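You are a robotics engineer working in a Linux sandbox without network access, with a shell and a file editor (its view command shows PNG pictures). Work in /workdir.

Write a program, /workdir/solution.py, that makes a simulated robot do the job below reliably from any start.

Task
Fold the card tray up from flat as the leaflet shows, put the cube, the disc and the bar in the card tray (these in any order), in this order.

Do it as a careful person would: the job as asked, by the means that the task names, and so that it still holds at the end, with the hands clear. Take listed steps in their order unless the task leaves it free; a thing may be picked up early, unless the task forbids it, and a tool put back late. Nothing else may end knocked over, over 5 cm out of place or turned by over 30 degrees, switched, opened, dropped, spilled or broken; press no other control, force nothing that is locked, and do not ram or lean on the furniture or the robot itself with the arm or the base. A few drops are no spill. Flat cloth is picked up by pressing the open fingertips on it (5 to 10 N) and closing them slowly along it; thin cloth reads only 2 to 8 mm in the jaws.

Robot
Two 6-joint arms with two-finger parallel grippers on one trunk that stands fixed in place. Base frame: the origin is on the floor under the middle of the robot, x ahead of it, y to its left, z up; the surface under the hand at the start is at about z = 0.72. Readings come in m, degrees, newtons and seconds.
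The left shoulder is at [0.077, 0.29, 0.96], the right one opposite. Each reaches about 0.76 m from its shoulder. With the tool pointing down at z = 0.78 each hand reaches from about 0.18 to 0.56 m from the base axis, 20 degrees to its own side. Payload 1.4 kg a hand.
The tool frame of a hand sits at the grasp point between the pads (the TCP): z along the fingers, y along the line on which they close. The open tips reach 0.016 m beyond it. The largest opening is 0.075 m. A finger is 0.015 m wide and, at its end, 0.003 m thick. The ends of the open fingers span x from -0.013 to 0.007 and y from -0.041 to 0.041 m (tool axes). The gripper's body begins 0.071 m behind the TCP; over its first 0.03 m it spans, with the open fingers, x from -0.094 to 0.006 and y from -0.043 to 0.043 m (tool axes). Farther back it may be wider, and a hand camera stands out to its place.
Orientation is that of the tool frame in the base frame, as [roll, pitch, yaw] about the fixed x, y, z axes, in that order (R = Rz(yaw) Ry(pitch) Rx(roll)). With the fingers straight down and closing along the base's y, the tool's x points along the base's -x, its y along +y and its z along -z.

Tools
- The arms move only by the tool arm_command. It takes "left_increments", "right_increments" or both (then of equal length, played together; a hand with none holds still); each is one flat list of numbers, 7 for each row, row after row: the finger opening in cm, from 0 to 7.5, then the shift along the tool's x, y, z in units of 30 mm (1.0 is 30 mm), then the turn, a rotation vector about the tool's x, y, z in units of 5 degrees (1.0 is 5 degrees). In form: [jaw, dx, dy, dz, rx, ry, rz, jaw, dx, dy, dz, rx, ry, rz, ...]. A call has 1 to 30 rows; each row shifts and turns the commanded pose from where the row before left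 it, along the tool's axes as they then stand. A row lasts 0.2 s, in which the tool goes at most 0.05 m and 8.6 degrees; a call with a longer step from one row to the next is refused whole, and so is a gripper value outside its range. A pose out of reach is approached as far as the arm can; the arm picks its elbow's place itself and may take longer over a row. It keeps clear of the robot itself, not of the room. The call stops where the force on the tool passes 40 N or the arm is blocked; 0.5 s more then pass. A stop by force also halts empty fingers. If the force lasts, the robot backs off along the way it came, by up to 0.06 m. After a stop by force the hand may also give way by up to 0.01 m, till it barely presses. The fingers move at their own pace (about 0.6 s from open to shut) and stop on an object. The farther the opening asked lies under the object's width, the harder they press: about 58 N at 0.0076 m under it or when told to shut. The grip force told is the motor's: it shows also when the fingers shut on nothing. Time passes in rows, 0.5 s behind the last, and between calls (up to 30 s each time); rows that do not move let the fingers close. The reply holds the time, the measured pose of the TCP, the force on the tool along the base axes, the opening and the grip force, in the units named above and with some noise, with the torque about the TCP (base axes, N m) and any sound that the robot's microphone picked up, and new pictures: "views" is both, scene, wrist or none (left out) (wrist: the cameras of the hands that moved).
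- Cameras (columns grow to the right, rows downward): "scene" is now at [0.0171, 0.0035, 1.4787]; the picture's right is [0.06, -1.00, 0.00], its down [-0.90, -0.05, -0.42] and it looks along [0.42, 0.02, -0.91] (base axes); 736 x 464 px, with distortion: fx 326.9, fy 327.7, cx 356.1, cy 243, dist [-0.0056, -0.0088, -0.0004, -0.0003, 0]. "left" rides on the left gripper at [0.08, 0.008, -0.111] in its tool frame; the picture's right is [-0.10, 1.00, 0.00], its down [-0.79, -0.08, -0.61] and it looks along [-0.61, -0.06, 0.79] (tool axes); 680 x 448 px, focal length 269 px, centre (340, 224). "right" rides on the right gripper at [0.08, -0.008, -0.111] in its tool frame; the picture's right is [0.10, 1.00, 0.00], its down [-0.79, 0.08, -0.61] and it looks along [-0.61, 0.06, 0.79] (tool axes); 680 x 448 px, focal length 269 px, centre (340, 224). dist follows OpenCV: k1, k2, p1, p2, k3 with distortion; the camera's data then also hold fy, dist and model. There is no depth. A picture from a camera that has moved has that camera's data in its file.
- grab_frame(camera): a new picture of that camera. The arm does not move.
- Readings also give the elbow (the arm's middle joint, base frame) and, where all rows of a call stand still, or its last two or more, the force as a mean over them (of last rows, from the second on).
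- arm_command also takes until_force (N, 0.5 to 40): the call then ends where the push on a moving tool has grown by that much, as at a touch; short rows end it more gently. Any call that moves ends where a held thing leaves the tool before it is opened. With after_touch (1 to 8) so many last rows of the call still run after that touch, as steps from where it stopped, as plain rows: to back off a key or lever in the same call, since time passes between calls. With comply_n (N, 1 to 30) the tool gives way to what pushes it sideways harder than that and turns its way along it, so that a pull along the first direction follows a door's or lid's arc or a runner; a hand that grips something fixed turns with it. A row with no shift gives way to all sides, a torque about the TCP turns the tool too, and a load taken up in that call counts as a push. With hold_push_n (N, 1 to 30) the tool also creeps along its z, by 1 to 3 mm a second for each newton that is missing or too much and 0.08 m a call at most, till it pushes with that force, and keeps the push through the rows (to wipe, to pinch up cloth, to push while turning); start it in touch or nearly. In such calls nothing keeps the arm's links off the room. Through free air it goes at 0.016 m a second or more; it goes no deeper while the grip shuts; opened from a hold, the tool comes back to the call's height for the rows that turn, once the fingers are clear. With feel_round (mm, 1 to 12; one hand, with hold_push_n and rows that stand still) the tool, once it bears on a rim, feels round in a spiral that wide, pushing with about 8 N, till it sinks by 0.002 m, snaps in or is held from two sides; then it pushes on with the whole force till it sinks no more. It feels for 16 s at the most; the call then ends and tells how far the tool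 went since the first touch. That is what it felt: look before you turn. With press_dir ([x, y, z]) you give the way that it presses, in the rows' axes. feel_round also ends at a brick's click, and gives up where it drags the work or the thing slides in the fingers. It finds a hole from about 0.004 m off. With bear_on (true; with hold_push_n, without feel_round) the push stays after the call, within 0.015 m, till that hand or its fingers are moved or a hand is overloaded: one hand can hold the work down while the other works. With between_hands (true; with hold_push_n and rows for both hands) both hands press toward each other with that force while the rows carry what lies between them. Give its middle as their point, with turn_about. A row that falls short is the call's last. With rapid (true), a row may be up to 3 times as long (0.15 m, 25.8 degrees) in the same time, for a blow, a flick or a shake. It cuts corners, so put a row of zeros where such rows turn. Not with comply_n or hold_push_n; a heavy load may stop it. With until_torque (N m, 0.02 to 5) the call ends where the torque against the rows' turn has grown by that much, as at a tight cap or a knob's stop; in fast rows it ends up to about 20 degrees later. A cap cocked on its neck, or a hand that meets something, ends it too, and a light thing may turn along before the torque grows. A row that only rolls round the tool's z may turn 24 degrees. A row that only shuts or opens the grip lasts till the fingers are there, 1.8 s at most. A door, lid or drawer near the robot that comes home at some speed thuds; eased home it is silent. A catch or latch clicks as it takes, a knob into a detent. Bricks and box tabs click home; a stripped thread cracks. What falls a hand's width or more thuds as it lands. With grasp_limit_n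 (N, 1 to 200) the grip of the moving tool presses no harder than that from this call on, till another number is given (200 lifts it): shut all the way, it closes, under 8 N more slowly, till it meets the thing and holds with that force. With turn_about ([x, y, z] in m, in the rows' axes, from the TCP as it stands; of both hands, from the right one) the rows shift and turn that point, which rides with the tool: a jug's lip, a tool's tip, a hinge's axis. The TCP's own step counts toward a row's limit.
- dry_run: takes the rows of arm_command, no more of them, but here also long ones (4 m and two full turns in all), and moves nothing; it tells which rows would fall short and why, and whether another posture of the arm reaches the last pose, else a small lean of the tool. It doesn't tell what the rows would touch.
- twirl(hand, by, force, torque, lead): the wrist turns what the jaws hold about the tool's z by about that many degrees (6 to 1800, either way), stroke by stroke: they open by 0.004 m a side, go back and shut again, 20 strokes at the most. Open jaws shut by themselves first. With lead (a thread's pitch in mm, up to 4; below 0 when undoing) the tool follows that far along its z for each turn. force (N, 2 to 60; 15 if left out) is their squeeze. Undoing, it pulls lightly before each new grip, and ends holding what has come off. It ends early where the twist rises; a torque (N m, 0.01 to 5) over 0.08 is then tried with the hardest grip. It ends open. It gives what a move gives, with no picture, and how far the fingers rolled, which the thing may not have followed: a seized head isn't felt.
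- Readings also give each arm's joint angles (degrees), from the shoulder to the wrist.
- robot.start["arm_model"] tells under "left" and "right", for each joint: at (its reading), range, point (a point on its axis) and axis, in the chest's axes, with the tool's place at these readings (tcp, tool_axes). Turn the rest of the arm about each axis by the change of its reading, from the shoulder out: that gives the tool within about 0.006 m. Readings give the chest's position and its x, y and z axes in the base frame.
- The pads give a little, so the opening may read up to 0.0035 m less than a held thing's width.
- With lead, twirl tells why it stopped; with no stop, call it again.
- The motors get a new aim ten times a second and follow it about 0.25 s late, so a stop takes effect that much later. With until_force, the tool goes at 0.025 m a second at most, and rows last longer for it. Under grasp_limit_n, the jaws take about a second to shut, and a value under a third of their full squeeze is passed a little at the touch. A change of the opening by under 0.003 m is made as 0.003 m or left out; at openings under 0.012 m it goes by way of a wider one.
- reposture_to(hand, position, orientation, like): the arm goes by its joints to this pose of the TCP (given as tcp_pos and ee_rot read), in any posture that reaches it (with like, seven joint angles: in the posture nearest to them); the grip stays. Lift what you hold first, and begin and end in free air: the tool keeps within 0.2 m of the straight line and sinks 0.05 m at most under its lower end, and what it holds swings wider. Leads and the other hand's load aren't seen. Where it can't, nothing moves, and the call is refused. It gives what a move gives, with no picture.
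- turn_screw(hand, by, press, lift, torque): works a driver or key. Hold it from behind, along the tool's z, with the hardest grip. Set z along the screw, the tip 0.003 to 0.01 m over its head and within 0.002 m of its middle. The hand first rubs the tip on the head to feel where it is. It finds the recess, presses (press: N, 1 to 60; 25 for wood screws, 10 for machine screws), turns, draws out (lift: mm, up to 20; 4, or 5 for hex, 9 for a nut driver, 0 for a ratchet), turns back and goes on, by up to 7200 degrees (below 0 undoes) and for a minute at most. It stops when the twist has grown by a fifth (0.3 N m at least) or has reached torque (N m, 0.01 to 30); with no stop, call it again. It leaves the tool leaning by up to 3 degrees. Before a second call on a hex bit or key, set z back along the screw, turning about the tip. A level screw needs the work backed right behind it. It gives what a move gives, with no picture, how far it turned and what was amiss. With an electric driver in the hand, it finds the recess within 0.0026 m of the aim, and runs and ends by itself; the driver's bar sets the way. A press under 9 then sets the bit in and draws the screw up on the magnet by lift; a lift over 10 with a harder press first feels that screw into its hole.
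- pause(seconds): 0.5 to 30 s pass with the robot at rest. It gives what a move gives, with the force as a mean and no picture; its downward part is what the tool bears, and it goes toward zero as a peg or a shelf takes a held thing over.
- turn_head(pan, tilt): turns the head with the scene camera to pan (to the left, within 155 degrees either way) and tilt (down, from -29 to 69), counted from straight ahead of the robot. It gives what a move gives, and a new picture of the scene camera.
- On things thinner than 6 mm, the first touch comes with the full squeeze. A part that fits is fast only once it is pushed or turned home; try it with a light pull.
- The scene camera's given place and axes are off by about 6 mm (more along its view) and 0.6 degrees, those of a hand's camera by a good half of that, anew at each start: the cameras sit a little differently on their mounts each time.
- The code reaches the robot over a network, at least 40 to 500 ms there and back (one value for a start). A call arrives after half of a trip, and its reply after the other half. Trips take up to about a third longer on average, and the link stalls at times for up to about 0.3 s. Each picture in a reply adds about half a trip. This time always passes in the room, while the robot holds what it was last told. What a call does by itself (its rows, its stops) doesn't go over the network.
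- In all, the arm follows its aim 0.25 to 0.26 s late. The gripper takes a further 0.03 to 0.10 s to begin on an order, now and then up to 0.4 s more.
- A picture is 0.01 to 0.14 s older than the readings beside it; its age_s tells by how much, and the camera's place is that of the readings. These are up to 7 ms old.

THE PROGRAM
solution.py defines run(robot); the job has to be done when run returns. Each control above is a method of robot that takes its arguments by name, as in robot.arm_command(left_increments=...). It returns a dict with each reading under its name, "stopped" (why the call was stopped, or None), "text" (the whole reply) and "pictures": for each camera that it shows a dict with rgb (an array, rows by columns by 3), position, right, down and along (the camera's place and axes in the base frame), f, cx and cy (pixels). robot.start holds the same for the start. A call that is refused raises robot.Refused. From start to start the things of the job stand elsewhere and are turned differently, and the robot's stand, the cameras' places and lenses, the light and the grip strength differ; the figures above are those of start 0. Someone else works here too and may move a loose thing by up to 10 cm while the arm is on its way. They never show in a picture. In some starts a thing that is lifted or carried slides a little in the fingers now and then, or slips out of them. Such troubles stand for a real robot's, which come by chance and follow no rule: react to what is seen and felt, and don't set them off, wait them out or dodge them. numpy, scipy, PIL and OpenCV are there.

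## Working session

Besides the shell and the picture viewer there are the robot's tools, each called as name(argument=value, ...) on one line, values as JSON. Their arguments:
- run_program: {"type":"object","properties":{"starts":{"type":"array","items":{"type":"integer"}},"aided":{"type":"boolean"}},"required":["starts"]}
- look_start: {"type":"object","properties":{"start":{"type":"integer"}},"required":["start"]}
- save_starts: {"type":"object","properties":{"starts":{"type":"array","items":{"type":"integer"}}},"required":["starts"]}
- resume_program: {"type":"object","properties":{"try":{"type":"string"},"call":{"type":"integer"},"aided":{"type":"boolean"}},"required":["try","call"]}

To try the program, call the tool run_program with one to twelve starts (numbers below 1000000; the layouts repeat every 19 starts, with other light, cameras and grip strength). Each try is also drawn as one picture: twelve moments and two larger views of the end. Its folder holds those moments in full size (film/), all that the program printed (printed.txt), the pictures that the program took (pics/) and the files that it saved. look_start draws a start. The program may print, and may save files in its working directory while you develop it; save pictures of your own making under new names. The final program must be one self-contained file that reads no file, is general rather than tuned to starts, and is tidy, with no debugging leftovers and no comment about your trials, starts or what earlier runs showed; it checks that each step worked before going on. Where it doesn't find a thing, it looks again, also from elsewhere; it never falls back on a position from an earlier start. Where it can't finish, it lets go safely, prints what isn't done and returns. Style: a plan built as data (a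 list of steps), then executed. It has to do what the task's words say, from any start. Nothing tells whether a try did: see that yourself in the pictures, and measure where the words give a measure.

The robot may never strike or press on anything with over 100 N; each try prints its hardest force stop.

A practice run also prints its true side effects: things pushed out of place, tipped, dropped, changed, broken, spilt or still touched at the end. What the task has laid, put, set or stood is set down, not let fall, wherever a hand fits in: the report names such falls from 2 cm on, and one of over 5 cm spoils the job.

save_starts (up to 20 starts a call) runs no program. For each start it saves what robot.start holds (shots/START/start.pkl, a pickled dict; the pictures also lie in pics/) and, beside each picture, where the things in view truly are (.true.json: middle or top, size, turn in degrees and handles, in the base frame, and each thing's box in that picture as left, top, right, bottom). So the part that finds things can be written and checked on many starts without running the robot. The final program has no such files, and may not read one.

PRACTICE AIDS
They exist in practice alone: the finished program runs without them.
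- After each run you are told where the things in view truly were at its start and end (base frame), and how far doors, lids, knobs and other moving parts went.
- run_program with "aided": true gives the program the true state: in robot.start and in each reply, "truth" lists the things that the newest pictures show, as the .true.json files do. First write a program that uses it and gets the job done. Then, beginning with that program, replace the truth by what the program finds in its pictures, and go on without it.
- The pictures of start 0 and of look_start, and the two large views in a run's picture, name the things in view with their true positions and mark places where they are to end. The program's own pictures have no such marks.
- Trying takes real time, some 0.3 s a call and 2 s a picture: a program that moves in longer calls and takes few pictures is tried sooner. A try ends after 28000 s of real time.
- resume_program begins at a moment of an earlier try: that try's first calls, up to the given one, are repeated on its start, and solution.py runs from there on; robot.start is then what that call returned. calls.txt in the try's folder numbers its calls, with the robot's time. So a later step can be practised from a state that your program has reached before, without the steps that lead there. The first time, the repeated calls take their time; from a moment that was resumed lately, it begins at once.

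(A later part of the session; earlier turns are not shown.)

```bash
cd /workdir; cat dev/f3_see.py
```

```text
# ---------------------------------------------------------------------------------------------------- seeing

class View:
    """A picture with its camera. In its hue, grey is 0, the table is near -1 and the card near +1.

    The camera's colour cast is judged from the hues of all its pictures so far, which are counted in tally.
    """

    def __init__(self, picture, tally):
        self.pos = np.array(picture['position'], float)
        self.R = Rotation.from_matrix(np.array([picture[k] for k in ('right', 'down', 'along')]).T).as_matrix()
        self.f = np.array([picture['f'], picture.get('fy', picture['f'])])
        self.c = np.array([picture['cx'], picture['cy']]) - 0.5
        self.dist, self.zoom = picture.get('dist'), self.f[0] * 0.005 / (self.pos[2] - TABLE)     # pixels for 5 mm
        smooth = cv2.GaussianBlur(picture['rgb'].astype(np.float32), (0, 0), 0.7)
        self.light = smooth.mean(2)
        hue = (smooth[..., 0] - smooth[..., 2]) / (smooth[..., 0] + smooth[..., 2] + 8)
        tally += np.convolve(np.histogram(hue[self.light > 40], len(tally), (-0.505, 0.505))[0], [1, 2, 3, 2, 1], 'same')
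        cast = max(range(-10, 16), key=lambda k: tally[29 + k] * (tally[72 + k] + 100)) / 100
        self.hue = (hue - cast) / 0.215
        self.open = np.ones(hue.shape, np.float32)

    def project(self, points, pos=None, R=None):
        d = (points - (self.pos if pos is None else pos)) @ (self.R if R is None else R)
        z = np.maximum(d[..., 2], 0.02)
        x, y = d[..., 0] / z, d[..., 1] / z
        if self.dist is not None:
            k1, k2, p1, p2, k3 = self.dist
            r = np.minimum(x * x + y * y, 3.0)
            g = 1 + r * (k1 + r * (k2 + r * k3))
            x, y = x * g + 2 * p1 * x * y + p2 * (r + 2 * x * x), y * g + p1 * (r + 2 * y * y) + 2 * p2 * x * y
        return np.stack([x, y], -1) * self.f + self.c

    @staticmethod
    def at(image, uv):
        return map_coordinates(image, [uv[..., 1], uv[..., 0]], order=1)

    def from_above(self, image, xs, ys, height=0.0):
        points = grid(xs, ys, [TABLE + height])
        return self.at(image, self.project(points)).reshape(len(xs), len(ys))

    def hide(self, centres, radii):
        """Leaves out what these balls cover."""
        depths = (centres - self.pos) @ self.R[:, 2]
        for uv, radius, depth in zip(self.project(centres), radii, depths):
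            if depth > radius + 0.03:
                cv2.circle(self.open, tuple(int(k) for k in uv), int(1.1 * self.f[0] * radius / depth), 0, -1)

    def outline(self, thing, points=None):
        """The thing's silhouette, and for each of its solids the corners that bound it."""
        uv = self.project(thing.points() if points is None else points).astype(np.float32)
        mask, hulls = np.zeros(self.hue.shape, np.uint8), []
        for solid in thing.solids():
            hulls.append(solid[cv2.convexHull(uv[solid], returnPoints=False)[:, 0]])
            cv2.fillConvexPoly(mask, (uv[hulls[-1]] * 16).astype(np.int32), 1, shift=4)
        return mask, hulls

    def card(self):
        return np.clip((self.hue - 0.2) / 0.7, -1, 1) * self.open

    def paper(self):
        white = self.light > 1.35 * np.median(self.light[self.hue < -0.6])
        return np.where(self.hue > 0.5, 0.2, np.where(white & (self.hue > -0.5), 1, -0.7)).astype(np.float32) * self.open

    def part(self, kind):
        """Evidence of a black or a light grey part."""
        small = cv2.resize(self.light, None, fx=1 / self.zoom, fy=1 / self.zoom, interpolation=cv2.INTER_AREA).astype(np.uint8)
        shade = self.light / (cv2.resize(cv2.medianBlur(small, 31), self.light.shape[::-1]) + 1.0)
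        grey, black = (0.55 - np.abs(self.hue)) / 0.3, np.minimum(0.72 - shade, 0.6 - self.hue) / 0.15
        evidence = np.maximum(black, np.minimum(grey, (1 - shade) / 0.15)) if kind.black else np.minimum(grey, -black)
        return np.clip(evidence, -1, 1).astype(np.float32) * self.open

    def without(self, boxes):
        """A mask of what these boxes leave free."""
        mask = np.ones(self.hue.shape, np.uint8)
        for box in boxes:
            uv = self.project(box.centre + cuboid(*box.half + 0.003) @ box.axes.T)
            cv2.fillConvexPoly(mask, cv2.convexHull(uv.astype(np.int32)), 0)
        return mask


def table_top(view):
    """The part of the table top that the view shows, as a convex hull."""
    xs, ys = np.arange(0.1, 1.0, 0.005), np.arange(-0.7, 0.5, 0.005)
    hue = view.from_above(view.hue * view.open, xs, ys)
    coloured = cv2.morphologyEx((np.abs(hue) > 0.55).astype(np.uint8), cv2.MORPH_CLOSE, np.ones((3, 3)))
    labels = cv2.connectedComponents(cv2.morphologyEx(coloured, cv2.MORPH_OPEN, np.ones((5, 5))))[1]
    blue = (hue < -0.55) & (labels > 0)
    if blue.sum() < 1000:
        raise Trouble('the table is not in view')
    return Table(grid(xs, ys)[(blue & (labels == np.bincount(labels[blue]).argmax())).ravel()])


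def covered(evidence, thing):
    """How much evidence the thing's silhouette covers, over pairs of a view and an image of evidence."""
    points, total = thing.points(), 0.0
    for view, image in evidence:
        mask = view.outline(thing, points)[0]
        total += cv2.mean(image, mask)[0] * cv2.countNonZero(mask)
    return total


def climb(evidence, thing, creases=(), sizes=(16, 8, 4, 2, 1)):
    """Shifts, turns and bends a thing in ever smaller steps while its silhouette covers more evidence."""
    best, lever = covered(evidence, thing), norm(thing.corners()[:, :2]).max()
    for size in sizes:
        for _ in range(12):
            before = best
            steps = [(step * size, None) for step in (*thing.frame.R.T[:2] / 1000, UP * 70 / lever)] + [(0, c) for c in creases]
            for (shift, crease), sign in product(steps, SIGNS):
                trial = thing.changed(sign * shift, crease and {crease: thing.angles[crease] + sign * 1.5 * size})
                score = covered(evidence, trial)
                if score > best:
                    best, thing = score, trial
            if best == before:
                break
    return thing


def search(view, image, thing, span, yaws):
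    """Slides the thing's silhouette, seen from above, over the evidence.

    Gives the thing at its best place and its score there: 1 if it covers evidence alone and has none around it.
    """
    extent, (x0, y0, _) = thing.corners(), thing.frame.pose
    cell, half, height = norm(extent).max() / 40000 + 0.001, 52, extent[:, 2].mean() / 1000
    steps, near = (np.arange(-n, n + 1) * cell for n in (half + round(span / cell), half))
    evidence, found = view.from_above(image, x0 + steps, y0 + steps, height), []
    for yaw in yaws:
        turned = thing.changed(UP * yaw)
        shape = view.from_above(view.outline(turned)[0].astype(np.float32), x0 + near, y0 + near, height)
        rim = cv2.dilate(shape, np.ones((7, 7))) - shape
        template = 0.7 * shape / (shape.sum() + 1) - 0.3 * rim / (rim.sum() + 1)
        _, score, _, (j, i) = cv2.minMaxLoc(cv2.matchTemplate(evidence, template, cv2.TM_CCORR))
        found.append((turned.changed((steps[i + half], steps[j + half], 0)), score))
    return max(found, key=lambda pair: pair[1])


def locate(view, image, thing, span, yaws):
    """Searches, searches again from the place found, which changes the perspective, and climbs."""
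    thing, score = search(view, image, search(view, image, thing, span, yaws)[0], 0.03, (-4, 0, 4))
    return climb([(view, image)], thing, sizes=(8, 4, 2, 1)), score


def trace(view, tray, reach):
    """Finds the card's edge in a picture near its expected silhouette.

    Gives the weights of the tray's corners for each point of the edge, where each point was seen, the edge's normal
    there, and the number of points that should have been seen.
    """
    points = tray.points()
    (mask, hulls), corners = view.outline(tray), view.project(points)
    weights, normals, one = [], [], np.eye(len(points))
    for hull in hulls:
        for a, b in zip(hull, np.roll(hull, -1)):
            count = int(norm(points[b] - points[a]) / 0.007)
            share = ((np.arange(count) + 1) / (count + 1))[:, None]
            weights.append(one[a] * (1 - share) + one[b] * share)
            normals.append(np.tile(unit(corners[b] - corners[a])[::-1] * (1, -1), (count, 1)))
    weights, normals = np.concatenate(weights), np.concatenate(normals)
    uv = view.project(weights @ points)
    free = np.all([(view.at(mask.astype(np.float32), uv + k * normals) < 0.1) & (view.at(view.open, uv + k * normals) > 0.9)
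                   for k in (2, 4, 6)], 0)
    weights, normals, uv = weights[free], normals[free], uv[free]
    s = np.arange(-reach - 3, reach + 3.1, 0.5)
    hue = view.at(view.hue, uv[:, None] + s[None, :, None] * normals[:, None])
    inner, outer, step, s = hue[:, :-12], hue[:, 12:], hue[:, 4:-8] - hue[:, 8:-4], s[6:-6]
    score = step * ((inner > 0.6) & (outer < 0.3)) * (1 - 0.5 * (s / (reach + 1)) ** 2)
    i, k = np.arange(len(uv)), score.argmax(1)
    near = np.clip(k[:, None] + np.arange(-3, 4), 0, len(s) - 1)
    slope = np.maximum(step[i[:, None], near], 1e-3) ** 2
    shift = (slope * s[near]).sum(1) / slope.sum(1)
    found = score[i, k] > 0.35
    return weights[found], (uv + shift[:, None] * normals)[found], normals[found], len(uv)


def refine(views, tray, spreads, reaches=(8, 5, 3, 3)):
    """Fits the tray's place and creases to its edges; gives it with the share of its edge that was seen in place."""
    guess, x = tray, np.zeros(3 + len(spreads))

    def posed(x):
        bent = {crease: guess.angles[crease] + k * spread for k, (crease, spread) in zip(x[3:], spreads.items())}
        return guess.changed(x[:3] * (0.02, 0.02, 8), bent)

    def misses(x):
        points = posed(x).points()
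        return np.concatenate([((view.project(weights @ points) - seen) * normals).sum(1)
                               for view, (weights, seen, normals, _) in zip(views, traces)] + [2 * x])

    for reach in reaches:
        traces = [trace(view, posed(x), reach) for view in views]
        x = least_squares(misses, x, loss='soft_l1', f_scale=max(0.6, reach / 5), diff_step=None, max_nfev=8).x
    return posed(x), (np.abs(misses(x)[:-len(x)]) < 2).sum() / max(40, sum(t[3] for t in traces))


def fit_tray(views, guesses, spreads, span, yaws):
    """The tray that fits the views best, starting from several guesses at its creases; the last view shows it whole."""
    evidence = [(view, view.card()) for view in views]
    found = [climb(evidence, search(*evidence[-1], guess, span, yaws)[0], sizes=(4, 2)) for guess in guesses]
    loose = [crease for crease, spread in spreads.items() if spread > 10]
    return refine(views, climb(evidence, max(found, key=partial(covered, evidence)), loose, (4, 2, 1)), spreads)


def fingertip(light, guess):
    """Where the dark point of a finger lies in a picture, within some pixels of a guess."""
    zoom, half = 4, 26
    u0, v0 = np.round(guess).astype(int) - half
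    patch = cv2.resize(light[v0:v0 + 2 * half, u0:u0 + 2 * half], None, fx=zoom, fy=zoom, interpolation=cv2.INTER_CUBIC)
    dark, bright = np.percentile(patch, 4), np.percentile(patch, 60)
    for _ in range(2):
        labels, boxes = cv2.connectedComponentsWithStats((patch < (dark + bright) / 2).astype(np.uint8))[1:3]
        rising = [k for k in range(1, len(boxes)) if boxes[k, 1] + boxes[k, 3] == len(patch) and boxes[k, 1] > 0]
        if not rising or bright < 1.25 * dark:
            return None
        finger = labels == max(rising, key=lambda k: boxes[k, 4])
        top = finger.any(1).argmax()
        rows, point = finger[top + 4 * zoom:top + 10 * zoom], slice(top + 20 * zoom)
        if not len(rows) or not 3 * zoom < rows.sum(1).mean() < 16 * zoom:
            return None
        grown, shrunk = (f(finger.astype(np.uint8), np.ones((5 * zoom, 5 * zoom))) > 0 for f in (cv2.dilate, cv2.erode))
        dark = np.median(patch[point][shrunk[point]]) if shrunk[point].any() else dark
        bright = np.median(patch[~grown])
    u = np.nonzero(finger[top + 2 * zoom:top + 6 * zoom])[1].mean()
    return np.array([u0 + (u + 0.5) / zoom - 0.5, v0 + top / zoom - 0.5])
```

```bash
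cd /workdir; cat dev/f4_arm.py dev/f5_move.py
```

```text
# ---------------------------------------------------------------------------------------------------- the arms

OPEN = 75.0
TIP = np.array([0.005, 0.0, 0.016])                 # between the points of the fingers, in tool axes
PLATE = Box(np.array([0.0, 0.0, 0.825]), np.eye(3), np.array([0.158, 0.5, 0.033]))      # the robot's own shelf
# Balls (x, y, z, radius) that cover the left hand, in tool axes: the finger on its +y side, shut, and its body.
FINGER = np.array([(0.001, 0.003, 0.011, 0.004), (-0.005, 0.006, -0.004, 0.009), (-0.015, 0.008, -0.025, 0.016),
                   (-0.027, 0.008, -0.046, 0.022)])
BODY = np.array([(0.087, 0.008, -0.122, 0.019), (0.045, 0, -0.125, 0.014), (-0.044, 0, -0.09, 0.04),
                 (-0.044, 0, -0.13, 0.04), (-0.044, 0, -0.18, 0.04),
                 *[(x, y, -0.066, 0.012) for x in (-0.005, -0.045, -0.085) for y in (-0.053, 0.053)]])
WRIST = np.array([(0, 0, -0.071, 0.05), (-0.067, 0, 0, 0.038)])
RADII = np.concatenate([FINGER[:, 3], FINGER[:, 3], BODY[:, 3], WRIST[:, 3], [0.045] * 3])
FINGERS = 2 * len(FINGER)
SWING = {'left': (-90, 4), 'right': (-45, 90)}      # the arms stay in front of the robot
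PARKED = {'left': np.array([-10.0, -22, 122, 68, 90, 0]), 'right': np.array([-25.0, -22, 122, 68, 90, 0])}


class Chain:
    """The six joints of an arm, sized from the model that the robot gives. Takes one pose or arrays of them."""
    USED = [0, 1, 3, 4, 5, 6]

    def __init__(self, start, hand):
        model, chest = start['arm_model'][hand], UP * round(start['chest position'][2], 3)
        sense = np.array([np.sign(model['axis'][0][2]), 1, 1, 1, 1, 1])
        q = np.array(model['at'])[self.USED] * sense
        self.range = np.sort(np.array(model['range'])[self.USED] * sense[:, None])
        self.range[0] = SWING[hand]
        points = np.array(model['point'])[self.USED] + chest
        self.foot = np.array([*points[0, :2], points[1, 2]])
        shoulder, elbow, wrist, centre = (points[1:5] - self.foot) @ rz(q[0])
        self.out, self.upper, self.fore = shoulder[0], norm(elbow - shoulder), norm(wrist - elbow)
        self.bend = atan2(*(wrist - elbow)[::2]) - q[1] - q[2]
        self.drop, self.hand = (centre - wrist) @ ry(q[1:4].sum())[:, 2], np.zeros(3)
        self.hand = np.array(model['tool_axes']) @ (model['tcp'] + chest - self.forward(q)[0])

    def forward(self, q):
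        """The TCP, the tool's axes, the places of shoulder, elbow, wrist and wrist centre, and the wrist's axes."""
        q = np.moveaxis(q, -1, 0)
        swing = rz(q[0])
        places = [self.foot + self.out * swing[..., 0]]
        for length, angle in ((self.upper, q[1]), (self.fore, q[1] + q[2] + self.bend), (self.drop, q[1:4].sum(0))):
            link = swing @ ry(angle)
            places.append(places[-1] + length * link[..., 2])
        R = link @ rx(q[4] - 90) @ rz(q[5])
        return places[-1] + R @ self.hand, R, np.stack(places, -2), link

    def inverse(self, p, R):
        """The joint angles for a pose, and a measure of the reach that is left (below 0: out of reach)."""
        centre = p - R @ self.hand - self.foot
        swing = atan2(centre[..., 1], centre[..., 0])
        M = rz(-swing) @ R
        pitch = atan2(M[..., 0, 2], M[..., 2, 2]) % 360
        r = norm(centre[..., :2]) - self.out - self.drop * sin(pitch)
        z = centre[..., 2] - self.drop * cos(pitch)
        stretch = (r * r + z * z - self.upper ** 2 - self.fore ** 2) / (2 * self.upper * self.fore)
        elbow = np.degrees(np.arccos(np.clip(stretch, -1, 1)))
        lift = atan2(r, z) - atan2(self.fore * sin(elbow), self.upper + self.fore * cos(elbow))
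        q = np.stack([swing, lift, elbow - self.bend, pitch - lift - elbow + self.bend,
                      np.degrees(np.arccos(np.clip(M[..., 1, 2], -1, 1))), atan2(M[..., 1, 0], M[..., 1, 1])], -1)
        return q, (1 - stretch) * 120

    def sag_torques(self, q):
        """What the arm's weight puts on its second to fifth joint."""
        _, R, places, link = self.forward(q)
        centres = np.concatenate([(places[..., 1:, :] + places[..., :-1, :]) / 2,
                                  places[..., 3:, :] + 0.11 * R[..., None, :, 2]], -2)
        borne = np.triu(np.ones((4, 4))) * (15, 10, 8, 7)
        levers = borne @ centres - borne.sum(1)[:, None] * places
        axes = link.swapaxes(-1, -2)[..., [1, 1, 1, 0], :]
        return axes[..., 1] * levers[..., 0] - axes[..., 0] * levers[..., 1]


class Arm:
    """Turns an arm's readings into true poses, and true poses into aims.

    Its errors are the joints' offsets, the shift and tilt of its foot, the sag of four joints, and the shift and turn of
    its camera.
    """
    USUAL = np.concatenate([np.zeros(11), [0.04, 0.08, 0.5, 0.5], np.zeros(6)])
    SPREAD = np.array([1.5] * 3 + [2.5] * 3 + [0.005] * 3 + [0.8] * 2 + [0.04, 0.08, 0.4, 0.5] + [0.004] * 3 + [0.35] * 3)

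    def __init__(self, start, hand):
        self.hand, self.chain, self.errors = hand, Chain(start, hand), self.USUAL
        self.body = BODY[:, :3] * (1, 1 if hand == 'left' else -1, 1)
        self.read(start)
        self.aim, self.jaw, self.tally = self.q, min(self.width, OPEN), np.zeros(101)
        self.lens = self.view(start['pictures'][hand]).mount

    def read(self, reply):
        R = Rotation.from_euler('xyz', reply[f'{self.hand}_ee_rot'], degrees=True).as_matrix()
        self.q = self.chain.inverse(np.array(reply[f'{self.hand}_tcp_pos']), R)[0]
        self.push, self.width = reply[f'{self.hand}_ft_force'][2], reply[f'{self.hand}_gripper_width'] * 1000

    def joint_errors(self, errors, torques):
        return errors[:6] + (errors[11:15] * torques) @ np.eye(6)[1:5]

    def true(self, q, errors=None, torques=None):
        """What the chain gives, where it truly is at these joint readings."""
        errors = self.errors if errors is None else errors
        bent = self.joint_errors(errors, self.chain.sag_torques(q) if torques is None else torques)
        p, R, places, link = self.chain.forward(q + bent)
        tilt, foot = rot([*errors[9:11], 0]), self.chain.foot
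        return (p - foot) @ tilt.T + foot + errors[6:9], tilt @ R, (places - foot) @ tilt.T + foot + errors[6:9], tilt @ link

    def solve(self, p, R):
        """The joint aims for true poses of the TCP, and the degrees that they have to spare."""
        tilt, foot = rot([*self.errors[9:11], 0]), self.chain.foot
        q, spare = self.chain.inverse((p - foot - self.errors[6:9]) @ tilt + foot, tilt.T @ R)
        q = q - self.joint_errors(self.errors, self.chain.sag_torques(q))
        return q, np.minimum(spare, self.spare(q))

    def spare(self, q):
        return np.minimum(q - self.chain.range[:, 0], self.chain.range[:, 1] - q).min(-1)

    def tip(self, q):
        p, R = self.true(q)[:2]
        return p + R @ TIP, R

    def balls(self, q, jaw):
        """The centres of the balls that cover hand and forearm."""
        p, R, places, link = self.true(q)
        finger = FINGER[:, :3] + np.multiply.outer(jaw, [(0, 0.0005, 0)])
        hand = [p[..., None, :] + part @ R.swapaxes(-1, -2) for part in (finger, finger * (1, -1, 1), self.body)]
        wrist = places[..., 3:, :] + WRIST[:, :3] @ link.swapaxes(-1, -2)
        forearm = np.array([(3, 0), (2, 1), (1, 2)]) / 3 @ places[..., 1:3, :]
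        return np.concatenate([*hand, wrist, forearm], -2)

    def room(self, q, jaw, boxes, others=None):
        """How many mm the arm keeps from the table (but for its fingers), from boxes and from the other arm's balls."""
        balls = self.balls(q, jaw)
        gaps = [(balls[..., FINGERS:, 2] - RADII[FINGERS:]).min(-1) - TABLE + 0.004, (PLATE.distance(balls) - RADII).min(-1) - 0.01]
        gaps += [(box.distance(balls) - RADII).min(-1) for box in boxes]
        if others is not None:
            gaps.append((norm(balls[..., None, :] - others[..., None, :, :]) - RADII - RADII[:, None]).min((-1, -2)) - 0.012)
        return np.min(gaps, 0) * 1000

    def view(self, picture):
        """A view of the hand's camera, from where that camera truly is."""
        view, (p, R) = View(picture, self.tally), self.chain.forward(self.q)[:2]
        view.q, view.torques, view.width = self.q, self.chain.sag_torques(self.q), self.width
        view.mount = R.T @ (view.pos - p), R.T @ view.R
        view.pos, view.R = self.camera(view, self.errors)
        return view

    @staticmethod
    def mount(view, errors):
        return view.mount[0] + errors[15:18], rot(errors[18:21]) @ view.mount[1]

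    def camera(self, view, errors):
        p, R = self.true(view.q, errors, view.torques)[:2]
        pos, axes = self.mount(view, errors)
        return p + R @ pos, R @ axes

    def fingertips(self, view, errors):
        """Where the hand's camera should see the points of the fingers."""
        return view.project(np.array([TIP + (0, side * (view.width / 2000 + 0.0025), 0) for side in SIGNS]), *self.mount(view, errors))


class Head:
    """The scene camera. Its errors are a shift and a turn."""
    USUAL, SPREAD = np.zeros(6), np.array([0.005, 0.005, 0.008, 0.5, 0.5, 0.5])

    def __init__(self):
        self.errors, self.tally = self.USUAL, np.zeros(101)

    def view(self, picture):
        view = View(picture, self.tally)
        view.mount = view.pos, view.R
        view.pos, view.R = self.camera(view, self.errors)
        return view

    @staticmethod
    def camera(view, errors):
        return view.mount[0] + errors[:3], rot(errors[3:]) @ view.mount[1]


def calibrate(edges, tips, tray):
    """Fits the errors of arms and head, and the blank's place, to edges (carrier, view, trace) and fingertips (arm, view, pixels).

    Gives the blank and how many pixels the edges of each view still miss it by.
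    """
    carriers = list(dict.fromkeys(carrier for carrier, _, _ in edges))
    ends = np.cumsum([3] + [len(carrier.USUAL) for carrier in carriers])

    def unpack(x):
        shift, *parts = np.split(x, ends[:-1])
        return {c: c.USUAL + c.SPREAD * part for c, part in zip(carriers, parts)}, tray.changed(shift * (0.02, 0.02, 2))

    def edge_misses(errors, moved):
        points = moved.points()
        return [((view.project(weights @ points, *carrier.camera(view, errors[carrier])) - seen) * normals).sum(1)
                for carrier, view, (weights, seen, normals, _) in edges]

    def misses(x):
        errors, moved = unpack(x)
        fingers = [5 * (arm.fingertips(view, errors[arm]) - seen).ravel() for arm, view, seen in tips if arm in errors]
        return np.concatenate([5 * m / (1 + m * m / 4) ** 0.25 / len(m) ** 0.5 for m in edge_misses(errors, moved)] + fingers + [x])

    errors, moved = unpack(least_squares(misses, np.zeros(ends[-1]), method='lm', max_nfev=14 * ends[-1], ftol=1e-4).x)
    for carrier in carriers:
        carrier.errors = errors[carrier]
    return moved, np.array([np.median(np.abs(m)) for m in edge_misses(errors, moved)])


# ---------------------------------------------------------------------------------------------------- moving

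FIRM = 200                                          # the grip without a limit
STIFFNESS = 2.2                                     # N for each mm that a hand is aimed below what it bears on


@dataclass
class Stop:
    """A waypoint in a thing's frame."""
    place: tuple                # of the point between the fingertips
    R: np.ndarray               # the tool's axes
    gap: float                  # the opening, in mm
    finger: int = 0             # with 1 or -1, place is that of the fingertip on this side
    pace: float = 22            # mm for each row on the way here; a degree counts as 3 mm
    rest: int = 0               # rows that stand still here
    grip: float = 0             # the fingers shut with this force; gap is then only what is expected
    press: float = 0            # the hand bears down with this force
    wait: float = 0             # seconds to stay here

    def tcp(self):
        return self.place - self.R @ (TIP * 1000 + (0, self.finger * (self.gap / 2 + 1), 0))

    def moved(self, shift, R):
        return replace(self, place=R @ self.place + shift, R=R @ self.R)


def placed(stops, frame):
    """The TCP's places and axes in the world at these stops; for an array of frames, a row of them for each."""
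    return frame.world([stop.tcp() for stop in stops]), frame.R[..., None, :, :] @ np.array([stop.R for stop in stops])


class Hands:
    """Moves the arms, one at a time, and takes pictures."""

    def __init__(self, robot):
        self.robot, self.clicks = robot, 0
        self.arms = [Arm(robot.start, hand) for hand in HANDS]
        self.cameras = {'scene': Head(), **dict(zip(HANDS, self.arms))}

    def other(self, arm):
        return self.arms[arm is self.arms[0]]

    def call(self, control, **arguments):
        try:
            reply = getattr(self.robot, control)(**arguments)
        except self.robot.Refused as refusal:
            raise Trouble(str(refusal))
        if 'left_tcp_pos' in reply:
            for arm in self.arms:
                arm.read(reply)
        self.clicks += reply['text'].count('click')
        return reply

    def view(self, camera):
        """A new picture, without what the arms hide."""
        view = self.cameras[camera].view(self.call('grab_frame', camera=camera)['pictures'][camera])
        for arm in self.arms:
            view.hide(arm.balls(arm.q, arm.width), RADII + 0.003)
        return view

    def play(self, arm, rows, limit=FIRM, **options):
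        """Plays rows of six joint aims and an opening."""
        for chunk in np.split(rows, range(30, len(rows), 30)):
            p, R = arm.chain.forward(np.vstack([arm.aim, chunk[:, :6]]))[:2]
            back = R[:-1].swapaxes(1, 2)
            steps = np.column_stack([chunk[:, 6] / 10, apply(back, np.diff(p, axis=0)) / 0.03, rotvec(back @ R[1:]) / 5])
            options[f'{arm.hand}_increments'] = steps.round(6).ravel().tolist()
            reply = self.call('arm_command', grasp_limit_n=limit, **options)
            arm.aim, arm.jaw = chunk[-1, :6], chunk[-1, 6]
            if reply['stopped'] or 'out of reach' in reply['text']:
                for halted in self.arms if reply['stopped'] else [arm]:
                    halted.aim = halted.q
                raise Trouble(f'the {arm.hand} arm was held up: {reply["stopped"] or "out of reach"}')

    def line(self, arm, start, p, R, stop):
        """The rows from an earlier row straight to a pose of the TCP."""
        (p0, R0), jaw = arm.true(np.array(start[:6]))[:2], start[6] or stop.gap
        turning = rotvec(R @ R0.T)
        count = int(1 + max(1000 * norm(p - p0), 3 * norm(turning)) / stop.pace)
        share = np.minimum(np.arange(1, count + stop.rest + 1) / count, 1)[:, None]
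        q, spare = arm.solve(p0 + share * (p - p0), Rotation.from_rotvec(share * turning, degrees=True).as_matrix() @ R0)
        if spare.min() < -3:
            raise Trouble(f'the {arm.hand} hand cannot reach')
        return np.hstack([q, (jaw + share * (stop.gap - jaw)) * (not stop.grip)])

    def follow(self, arm, frame, stops):
        """Goes from stop to stop in straight lines, in as few calls as their grips, presses and waits allow."""
        rows, sink = [], 0.0
        for stop, following, p, R in zip(stops, stops[1:] + [None], *placed(stops, frame)):
            rows.append(self.line(arm, rows[-1][-1] if rows else [*arm.aim, arm.jaw], p - UP * sink * (stop.press > 0), R, stop))
            if following is None or stop.press or stop.wait or (stop.grip or FIRM) != (following.grip or FIRM):
                self.play(arm, np.concatenate(rows), stop.grip or FIRM)
                rows = []
            for _ in range(5 if stop.press else 0):
                if abs(stop.press - arm.push) > 3:
                    sink += np.clip((stop.press - arm.push) / STIFFNESS, -5, 5) / 1000
                    self.play(arm, self.line(arm, [*arm.aim, arm.jaw], p - UP * sink, R, replace(stop, rest=0)), stop.grip or FIRM)
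            if stop.wait:
                self.call('pause', seconds=stop.wait)

    def travel(self, arm, goal, jaw, boxes):
        """Goes by the joints to an aim, by way of another where something is in the way."""
        other = self.other(arm)
        room = partial(arm.room, jaw=max(jaw, arm.width), boxes=boxes, others=other.balls(other.q, other.width))
        share = np.linspace(0, 1, 16)[:, None]
        wanted = np.minimum(20, np.concatenate([room(arm.aim) - 2 + 40 * share, room(goal) - 2 + 40 * share[::-1]])[:, 0])
        detours = np.random.default_rng(0).normal(size=(400, 6)) * np.linspace(0, 1, 400)[:, None] * (30, 30, 30, 30, 15, 40)
        for via in (arm.aim + goal) / 2 + detours:
            way = np.concatenate([arm.aim + share * (via - arm.aim), via + share * (goal - via)])
            if arm.spare(via) > min(3, arm.spare(arm.aim)) and np.all(room(way) >= wanted):
                break
        else:
            raise Trouble(f'the {arm.hand} arm finds no free way')
        p, R = arm.chain.forward(way)[:2]
        lengths = np.maximum(norm(np.diff(p, axis=0)) / 0.035, norm(rotvec(R[:-1].swapaxes(1, 2) @ R[1:])) / 7.5)
        marks = np.cumsum(np.r_[0, lengths + 1e-9])
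        steps = np.r_[np.linspace(0, marks[-1], int(marks[-1]) + 2)[1:], marks[-1], marks[-1]]
        self.play(arm, np.column_stack([*[np.interp(steps, marks, joint) for joint in way.T], np.full(len(steps), jaw)]))
        if norm(arm.true(arm.q)[0] - arm.true(goal)[0]) > 0.025:
            arm.aim = arm.q
            raise Trouble(f'the {arm.hand} arm did not get there')

    def withdraw(self, arm):
        """Sets down what a hand may hold, opens it a little and draws it back out of the work."""
        here, R = arm.tip(arm.q)
        if arm.jaw == 0 and arm.width > 1.5:
            with suppress(Trouble):
                down = self.line(arm, [*arm.aim, 0], here * (1, 1, 0) + UP * TABLE - R @ TIP, R, Stop(here, R, 0, pace=4, grip=FIRM))
                self.play(arm, down, until_force=8)
            here, R = arm.tip(arm.q)
        loose = Stop(WORLD.local(here), R, np.clip(arm.width + 14, 30, OPEN), rest=4)
        self.follow(arm, WORLD, [loose])
        for way in (-R[:, 2], UP, unit(UP - R[:, 2] + unit(arm.chain.foot - here))) if loose.place[2] < 120 else ():
            with suppress(Trouble):
                return self.follow(arm, WORLD, [replace(loose, place=loose.place + way * (130 - loose.place[2]), pace=12, rest=0)])
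```

```bash
cd /workdir; cat dev/f6_folds.py dev/f7_plan.py
```

```text
# ---------------------------------------------------------------------------------------------------- the folds
# Each fold is a list of stops in the tray's frame; those at an end are written for the end at +x.
# A crease springs back to about 0.6 of the angle that it is held at, so each is taken well past square.

def on_wall(side, x, radius, angle):
    return np.array([x, side * (SIDE + radius * cos(angle)), CARD / 2 + radius * sin(angle)])


def along_wall(side, angle, axes):
    """The tool's axes with the fingers parallel to a long wall at this angle."""
    return rx(side * (angle - 90)) @ axes


def pinch_stops(side, x, y, axes):
    """Makes stops for the inner fingertip at a place on the base, with the hand rolled inward."""
    inner = -side * int(np.sign(axes[1, 1]))
    return lambda z, roll, gap, **more: Stop((x, side * y, z), rx(side * roll) @ axes, gap, inner, **more)


def pry(side, angle, x, axes):
    """Pins the base with one fingertip, pinches the wall's edge with the other and rolls the hand."""
    at, last = pinch_stops(side, x, SIDE + WALL * cos(angle) - 69, axes), 14 if angle < 5 else 34
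    return [at(85, -3, 74), at(9, -3, 74, pace=14, rest=1), at(-3, -3, 74, pace=3, press=27),
            at(-3, -3, 68, grip=14, rest=6, press=27),
            *[at(-3, roll, 68 - roll / 6, grip=14, pace=7, press=25, wait=15 * (roll == last)) for roll in range(4, last + 1, 10)],
            at(1, last, 74, rest=3), at(15, last, 74), at(85, 0, 74)]


def erect(side, angle, x, axes):
    """Slides a finger under the pried wall, grips its faces and turns it over."""
    first, outer = np.clip(angle + 35, 59, 85), side * int(np.sign(axes[1, 1]))
    under = np.maximum(on_wall(side, x, 25, angle) + (0, side * 21 * sin(first), 1.5 - 21 * cos(first)), (-np.inf, -np.inf, 3))
    beside, R = under + (0, side * 10, 0), along_wall(side, first, axes)

    def at(radius, angle, gap=CARD, **more):
        return Stop(on_wall(side, x, radius, angle), along_wall(side, angle, axes), gap, **more)

    return [Stop(beside - 95 * R[:, 2], R, 40, outer), Stop(beside, R, 40, outer, pace=12), Stop(under, R, 20, outer, pace=4, rest=1),
            at(25, first, grip=FIRM, pace=4, rest=3),
            *[at(26, a, grip=FIRM, pace=15, wait=15 * (a == 122)) for a in (90, 106, 122, 98, 74)],
            at(26, 74, 40, rest=3), at(90, 74, 40)]


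def crease(side, angle, x, axes):
    """Pins the base with one fingertip and closes the other on the standing wall until it lies far over."""
    y, roll, top = max(SIDE + WALL * cos(angle) - 67, 10), 24, 148
    at, last = pinch_stops(side, x, y, axes), (SIDE - y) * sin(top) / sin(top - roll)
    closing = [(8, 62), (16, 54), (roll, 46), (roll, (46 + last) / 2), (roll, last)]
    return [at(85, 0, 74), at(9, 0, 74, pace=14, rest=1), at(-3, 0, 74, pace=3, press=22),
            *[at(-3, r, gap, pace=9, rest=1, press=24, wait=30 * (gap == last)) for r, gap in closing],
            at(-3, roll, 50, pace=5, press=18), at(0, 0, 74, pace=12), at(85, 0, 74)]


def take_wall(side, angle, x, axes):
    """The stops above a standing wall, around it and gripping it."""
    around = Stop(on_wall(side, x, 26, angle), along_wall(side, angle, axes), 36, pace=12, rest=1)
    return replace(around, place=on_wall(side, x, 95, angle), pace=22, rest=0), around, replace(around, gap=CARD, grip=FIRM, rest=4)


def pitch(side, angle, x, axes):
    """Stands the tray on its end panel, which bends that panel's crease, and sets it down again."""
    (above, around, gripping), hinge = take_wall(side, angle, x, axes), np.array([END_CREASES['outer'], 0, 0])
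    tipped = [replace(gripping.moved(hinge - ry(b) @ hinge + UP * b / 40, ry(b)), rest=b in (0, 68)) for b in (17, 34, 51, 68, 51, 34, 17, 0)]
    return [above, around, gripping, *tipped, replace(around, rest=3), above]


def swing_ear(side, wall, angle, heading, tilt):
    """Grips an ear lightly and swings it in about its crease."""
    radius = 44 if heading else 38

    def at(angle, gap=CARD, z=28, lean=88, **more):
        upright = rx(side * (lean - 90))
        place = upright @ (radius * cos(angle), -side * radius * sin(angle), z) + (EAR, side * SIDE, CARD / 2)
        return Stop(place, upright @ tool(heading - side * max(angle, 8), tilt), gap, **more)

    return [at(angle, 36, 100, wall), at(angle, 36, lean=wall, pace=12, rest=1), at(max(angle, 8), grip=12, pace=5, rest=4),
            *[at(a, grip=12, pace=19, wait=30 * (a == 152)) for a in (*range(32, 153, 24), 132, 112, 90) if a > angle],
            at(90, 30, rest=3), at(90, 30, 100)]


def roll_over(angles, heading, tilt):
    """Raises the end panel with the leading finger, rolls it over the ears and pinches its tabs into their slots."""
    lead, outer = int(sin(heading)), angles[0]

    def at(x, z, roll, gap, **more):
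        return Stop((x, -5 * lead, z), ry(roll) @ tool(heading, tilt), gap, lead, **more)

    def astride(z, gap, **more):
        return Stop((95, -5 * lead, z), tool(heading, tilt), gap, **more)

    if sum(angles[1:]) < 45:
        behind = 116 + 112 * cos(outer)
        stops = [at(behind, 130, 20, 12), at(behind, 111 * sin(outer) - 30, 20, 12, pace=15)]
        stops += [at(102 + 109 * cos(a), 111 * sin(a) - np.interp(a, (30, 90), (30, 20)), 20, 12, pace=9) for a in np.linspace(outer, 90, 5)]
        stops += [at(92, 91, 20, 40, pace=6), at(83, 89, 20, 40, pace=5), at(75, 84, 20, 40, pace=5), at(69, 77, 20, 40, pace=5),
                  at(66, 68, 20, 46, pace=5)]
    else:
        over = 68 + 53 * cos(outer)
        stops = [at(over, 130, 20, 48), at(over, 53 * sin(outer) + 16, 20, 48, pace=8)]
    stops += [at(65, 59, 20, 48, pace=5), at(64, 50, 15, 47, pace=7), at(66, 41, 10, 44, pace=7), at(68, 24, 4, 38, pace=5),
              at(68, 9, 0, 34, pace=5, rest=1), astride(13, 9, grip=35, pace=2.2, rest=3, wait=10)]
    stops += [astride(16, 14, rest=4), astride(16, 10, grip=3, rest=6), astride(5, 9, grip=3, pace=1.2, rest=1)] * 2
    return stops + [astride(10, 35, rest=4), astride(85, 35), *lock(heading, tilt)[1:]]


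def lock(heading, tilt, x=93):
    """Presses on the rolled end until its tabs click home."""
    at = partial(Stop, R=tool(heading, tilt), gap=0, grip=FIRM)
    y = -3 * sin(heading)
    return [at((x, y, 100)), at((x, y, 72), rest=4), at((x, y, 44), pace=4, rest=2), at((x, y, 100))]


def hold(x, heading, tilt):
    """Holds the tray down with open fingers."""
    at = partial(Stop, R=tool(heading, tilt), gap=40)
    return [at((x, 0, 130)), at((x, 0, 12), pace=15, rest=1), at((x, 0, -3), pace=3, press=22)]


@dataclass
class Work:
    """A piece of work on the tray, with the ways to do it in the order of preference."""
    folds: list                 # lists of stops for the working hand
    outcomes: list              # the angles that it may leave; first the wanted ones
    holds: tuple = ((),)        # lists of stops for the other hand, if that has to hold the tray


def at_end(end, ways):
    return [[stop.moved(0, rz(90 - 90 * end)) for stop in stops] for stops in ways]


def stances(tilts, xs=(0, 30, -30, 60, -60)):
    return [(x, tool(heading, tilt)) for tilt, x, heading in product(tilts, xs, (180, 0))]


def between(tray, crease, wanted):
    return [{crease: angle} for angle in np.linspace(wanted, tray.angles[crease], 2 + int(abs(wanted - tray.angles[crease]) / 25))]


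def wall_work(tray, side):
    angle = tray.angles['wall', side]
    fold, result = (pry, 12) if angle < 5 else (pry, 28) if angle < 22 else (erect, 68) if angle < 57 else (crease, 87)
    return Work([fold(side, angle, *stance) for stance in stances((5, 13, 21, 29))], between(tray, ('wall', side), result))


def ear_work(tray, end, side):
    ear = ('ear', end, side)
    folds = [swing_ear(side * end, tray.angles['wall', side], min(tray.angles[ear], 60), heading, tilt)
             for tilt, heading in product((10, 18, 26), (180, 0))]
    holds = [hold(-132, heading, tilt) for tilt, heading in product((24, 34), (40, -40, 10, -10, 70, -70))]
    return Work(at_end(end, folds), between(tray, ear, 90), at_end(end, holds))


def pitch_work(tray, end):
    folds = [pitch(side * end, tray.angles['wall', side], x, tool(heading, lean * cos(heading)))
             for lean, x, side, heading in product((20, 32, 44), (60, 40), SIGNS, (180, 0))]
    return Work(at_end(end, folds), between(tray, ('outer', end), 31))


def end_work(tray, end):
    creases = [(name, end) for name in END_CREASES]
    folds = [roll_over([tray.angles[c] for c in creases], heading, tilt) for tilt, heading in product((12, 20, 28), (90, -90))]
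    holds = [hold(-55, heading, tilt) for tilt, heading in product((29, 22), (20, -20, 0, 40, -40))]
    outcomes = [dict(zip(creases, angles)) for angles in ((90, 90, 90), (52, 56, 37), (50, 3, 3), (31, 0, 0))]
    return Work(at_end(end, folds), outcomes, at_end(end, holds))


# ---------------------------------------------------------------------------------------------------- the grips
# A grip is three stops in a thing's frame: above it, around or just over it, and holding it.

def pressing(place, R, gap):
    """A hold by friction, to slide a thing along."""
    touching = Stop(place, R, gap, pace=4, grip=FIRM * (gap == 0))
    return (replace(touching, place=place + UP * 70, pace=22), replace(touching, place=place + UP * 8, pace=12, rest=1),
            replace(touching, place=place - UP * 3, press=11))


def tray_grips(tray):
    walls = [(side, tray.angles['wall', side]) for side in SIGNS if tray.angles['wall', side] > 50]
    return ([take_wall(*wall, *stance) for stance in stances((10, 22, 34), (0, 35, -35)) for wall in walls]
            or [pressing(np.array([x, 0, CARD]), tool(heading, tilt), 70)
                for tilt, x, heading in product((5, 20), (0, 40, -40), range(0, 360, 45))])


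def part_grips(part):
    grips, askew = [], [0] if isinstance(part, Disc) else [0, 15, -15]
    for tilt, off, heading in product((0, 12, 24, 34, 44, 51), askew, range(0, 360, max(part.period, 30))):
        R = tool(heading + off, tilt)
        around = Stop(R @ (5, 0, 7) * (1, 1, 0) + UP * (part.size[2] / 3 - 0.5), R, part.size[1] + 22, pace=10, rest=1)
        grips.append((replace(around, place=around.place + UP * 65, pace=22, rest=0), around,
                      replace(around, gap=part.size[1], grip=FIRM, rest=5)))
    return grips


def part_drags(part):
    return [pressing(UP * part.size[2], tool(heading, tilt) @ rz(spin), 0)
            for (tilt, spin), heading in product(((40, 0), (55, 0), (66, 50), (66, -50)), range(0, 360, 15))]


def carry(grip, start, goal, lift):
    """The stops, in the world's frame, that take a thing from one pose to another."""
    above, around, holding = grip
    poses = np.linspace(start, goal, 2 + int(max(norm(goal[:2] - start[:2]) / 0.04, abs(goal[2] - start[2]) / 20)))

    def at(stop, pose, z=0, **more):
        return replace(stop.moved((*pose[:2] * 1000, z), rz(pose[2])), **more)

    return [*[at(stop, start) for stop in grip], *[at(holding, pose, lift, pace=13 if lift else 7, rest=0) for pose in poses],
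            at(holding, goal, lift / 5, pace=13, rest=0), at(holding, goal, pace=4, rest=1), at(around, goal, rest=3), at(above, goal)]


# ---------------------------------------------------------------------------------------------------- planning

FOOTPRINT = np.concatenate([cuboid(98, 62, 0), cuboid(145, 40, 0)])      # what of the tray has to lie on the table
TRAY_PLACES = grid(np.arange(0.31, 0.52, 0.02), np.arange(-0.24, 0.07, 0.02), np.arange(-180, 180, 10))
# Where a hand's camera may look from: the hand's heading off the arm's, its tilt and roll, and the distance.
GAZES = grid(np.arange(-100, 101, 20), np.arange(-10, 51, 10), (-20, 0, 20), (0.22, 0.28))
SIGHT = unit(np.array([-0.4, 0, 0.92]))             # a line of sight past the fingertips, in tool axes


def boxes_of(things):
    return [box for thing in things for box in thing.boxes()]


def clear(points, boxes, least):
    """For rows of points, whether each row keeps so many mm from all boxes."""
    return np.all([box.distance(points).min(-1) > least / 1000 for box in boxes], 0)


def able(arm, stops, poses, boxes, least):
    """The joint aims for stops on a thing at each of its poses, and whether they all have reach and room to spare."""
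    q, spare = arm.solve(*placed(stops, Frame(poses)))
    ok = spare.min(1) > least
    ok[ok] = arm.room(q[ok], np.array([stop.gap for stop in stops]), boxes).min(1) > least
    return q, ok


def choose(arms, work, poses, boxes, least):
    """For each pose of the tray, the first way to do the work there: the numbers of fold, arm and hold, or -1."""
    choice, holds = np.full((len(poses), 3), -1), {}
    for (i, fold), (k, arm) in product(enumerate(work.folds), enumerate(arms)):
        left = np.flatnonzero(choice[:, 0] < 0)
        q, ok = able(arm, fold, poses[left], boxes, least)
        for j, held in enumerate(work.holds if ok.any() else []):
            both = ok & (choice[left, 0] < 0)
            if held:
                if (k, j) not in holds:
                    holds[k, j] = able(arms[1 - k], held, poses, boxes, least)
                both &= holds[k, j][1][left]
                others = arms[1 - k].balls(holds[k, j][0][left[both], -1:], held[-1].gap)
                both[both] = arm.room(q[both], np.array([stop.gap for stop in fold]), [], others).min(1) > 0
            choice[left[both]] = i, k, j
    return choice


def find_carry(arms, thing, grips, goals, costs, boxes, lifts):
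    """The cheapest way to take the thing to one of the goals: the arm, grip, goal and lift, or None."""
    start, offers = thing.frame.pose, []
    goals = np.column_stack([goals[:, :2], start[2] + wrap(goals[:, 2] - start[2])])
    costs = costs + norm(goals[:, :2] - start[:2]) * 2 + np.abs(goals[:, 2] - start[2]) / 150
    for (rank, grip), arm in product(enumerate(grips), arms):
        if able(arm, grip, start[None], boxes, 3)[1][0]:
            fits = np.flatnonzero(able(arm, grip, goals, boxes, 3)[1])
            offers += [(costs[k] + rank / len(grips), arm, grip, goals[k]) for k in fits[np.argsort(costs[fits])[:40]]]
    cloud = thing.cloud()
    for _, arm, grip, goal in sorted(offers, key=lambda offer: offer[0])[:400]:
        for lift in [0] if grip[2].press else lifts:
            swept = Frame(np.linspace(start, goal, 16)).world(cloud + UP * max(lift - thing.droop, 0))
            if clear(swept[2:], boxes + [PLATE], 6).all() and able(arm, carry(grip, start, goal, lift), WORLD.pose[None], boxes, 2)[1][0]:
                return arm, grip, goal, lift


def find_move(arms, thing, grips, goals, costs, stations, boxes, lifts, drags=()):
    """A carry to one of the goals, or else to a station from which another grip leads on."""
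    direct = find_carry(arms, thing, grips, goals, costs, boxes, lifts)
    if direct:
        return direct
    onward = np.full(len(stations), np.inf)
    for (rank, grip), arm in product(enumerate(grips), arms):
        if able(arm, grip, goals, boxes, 3)[1].any():
            left = np.flatnonzero(np.isinf(onward))
            onward[left[able(arm, grip, stations[left], boxes, 10)[1]]] = 2 * rank / len(grips)
    useful = np.isfinite(onward) & (norm((stations - thing.frame.pose) * (1, 1, 0.002)) > 0.04)
    return (find_carry(arms, thing, grips, stations[useful], onward[useful], boxes, (25, *lifts))
            or find_carry(arms, thing, drags, stations[useful], onward[useful], boxes, lifts))


def viewpoints(arm, points, boxes):
    """Joint aims from which the hand's camera looks at these points, the camera's places and the shares in view."""
    turned, tilt, roll, distance = GAZES.T
    target = points.mean(0)
    R = tool(atan2(*(target - arm.chain.foot)[1::-1]) + turned, tilt, roll)
    eyes = target - R @ SIGHT * distance[:, None]
    q, spare = arm.solve(eyes - R @ arm.lens[0], R)
    right, down, along = np.moveaxis((points - eyes[:, None]) @ (R @ arm.lens[1]), -1, 0)
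    seen = ((np.abs(right) < 1.2 * along) & (down > -0.8 * along) & (down < 0.15 * along)).mean(1)
    ok = (spare > 8) & (arm.room(q, OPEN, boxes) > 30)
    return q[ok], eyes[ok], seen[ok]
```

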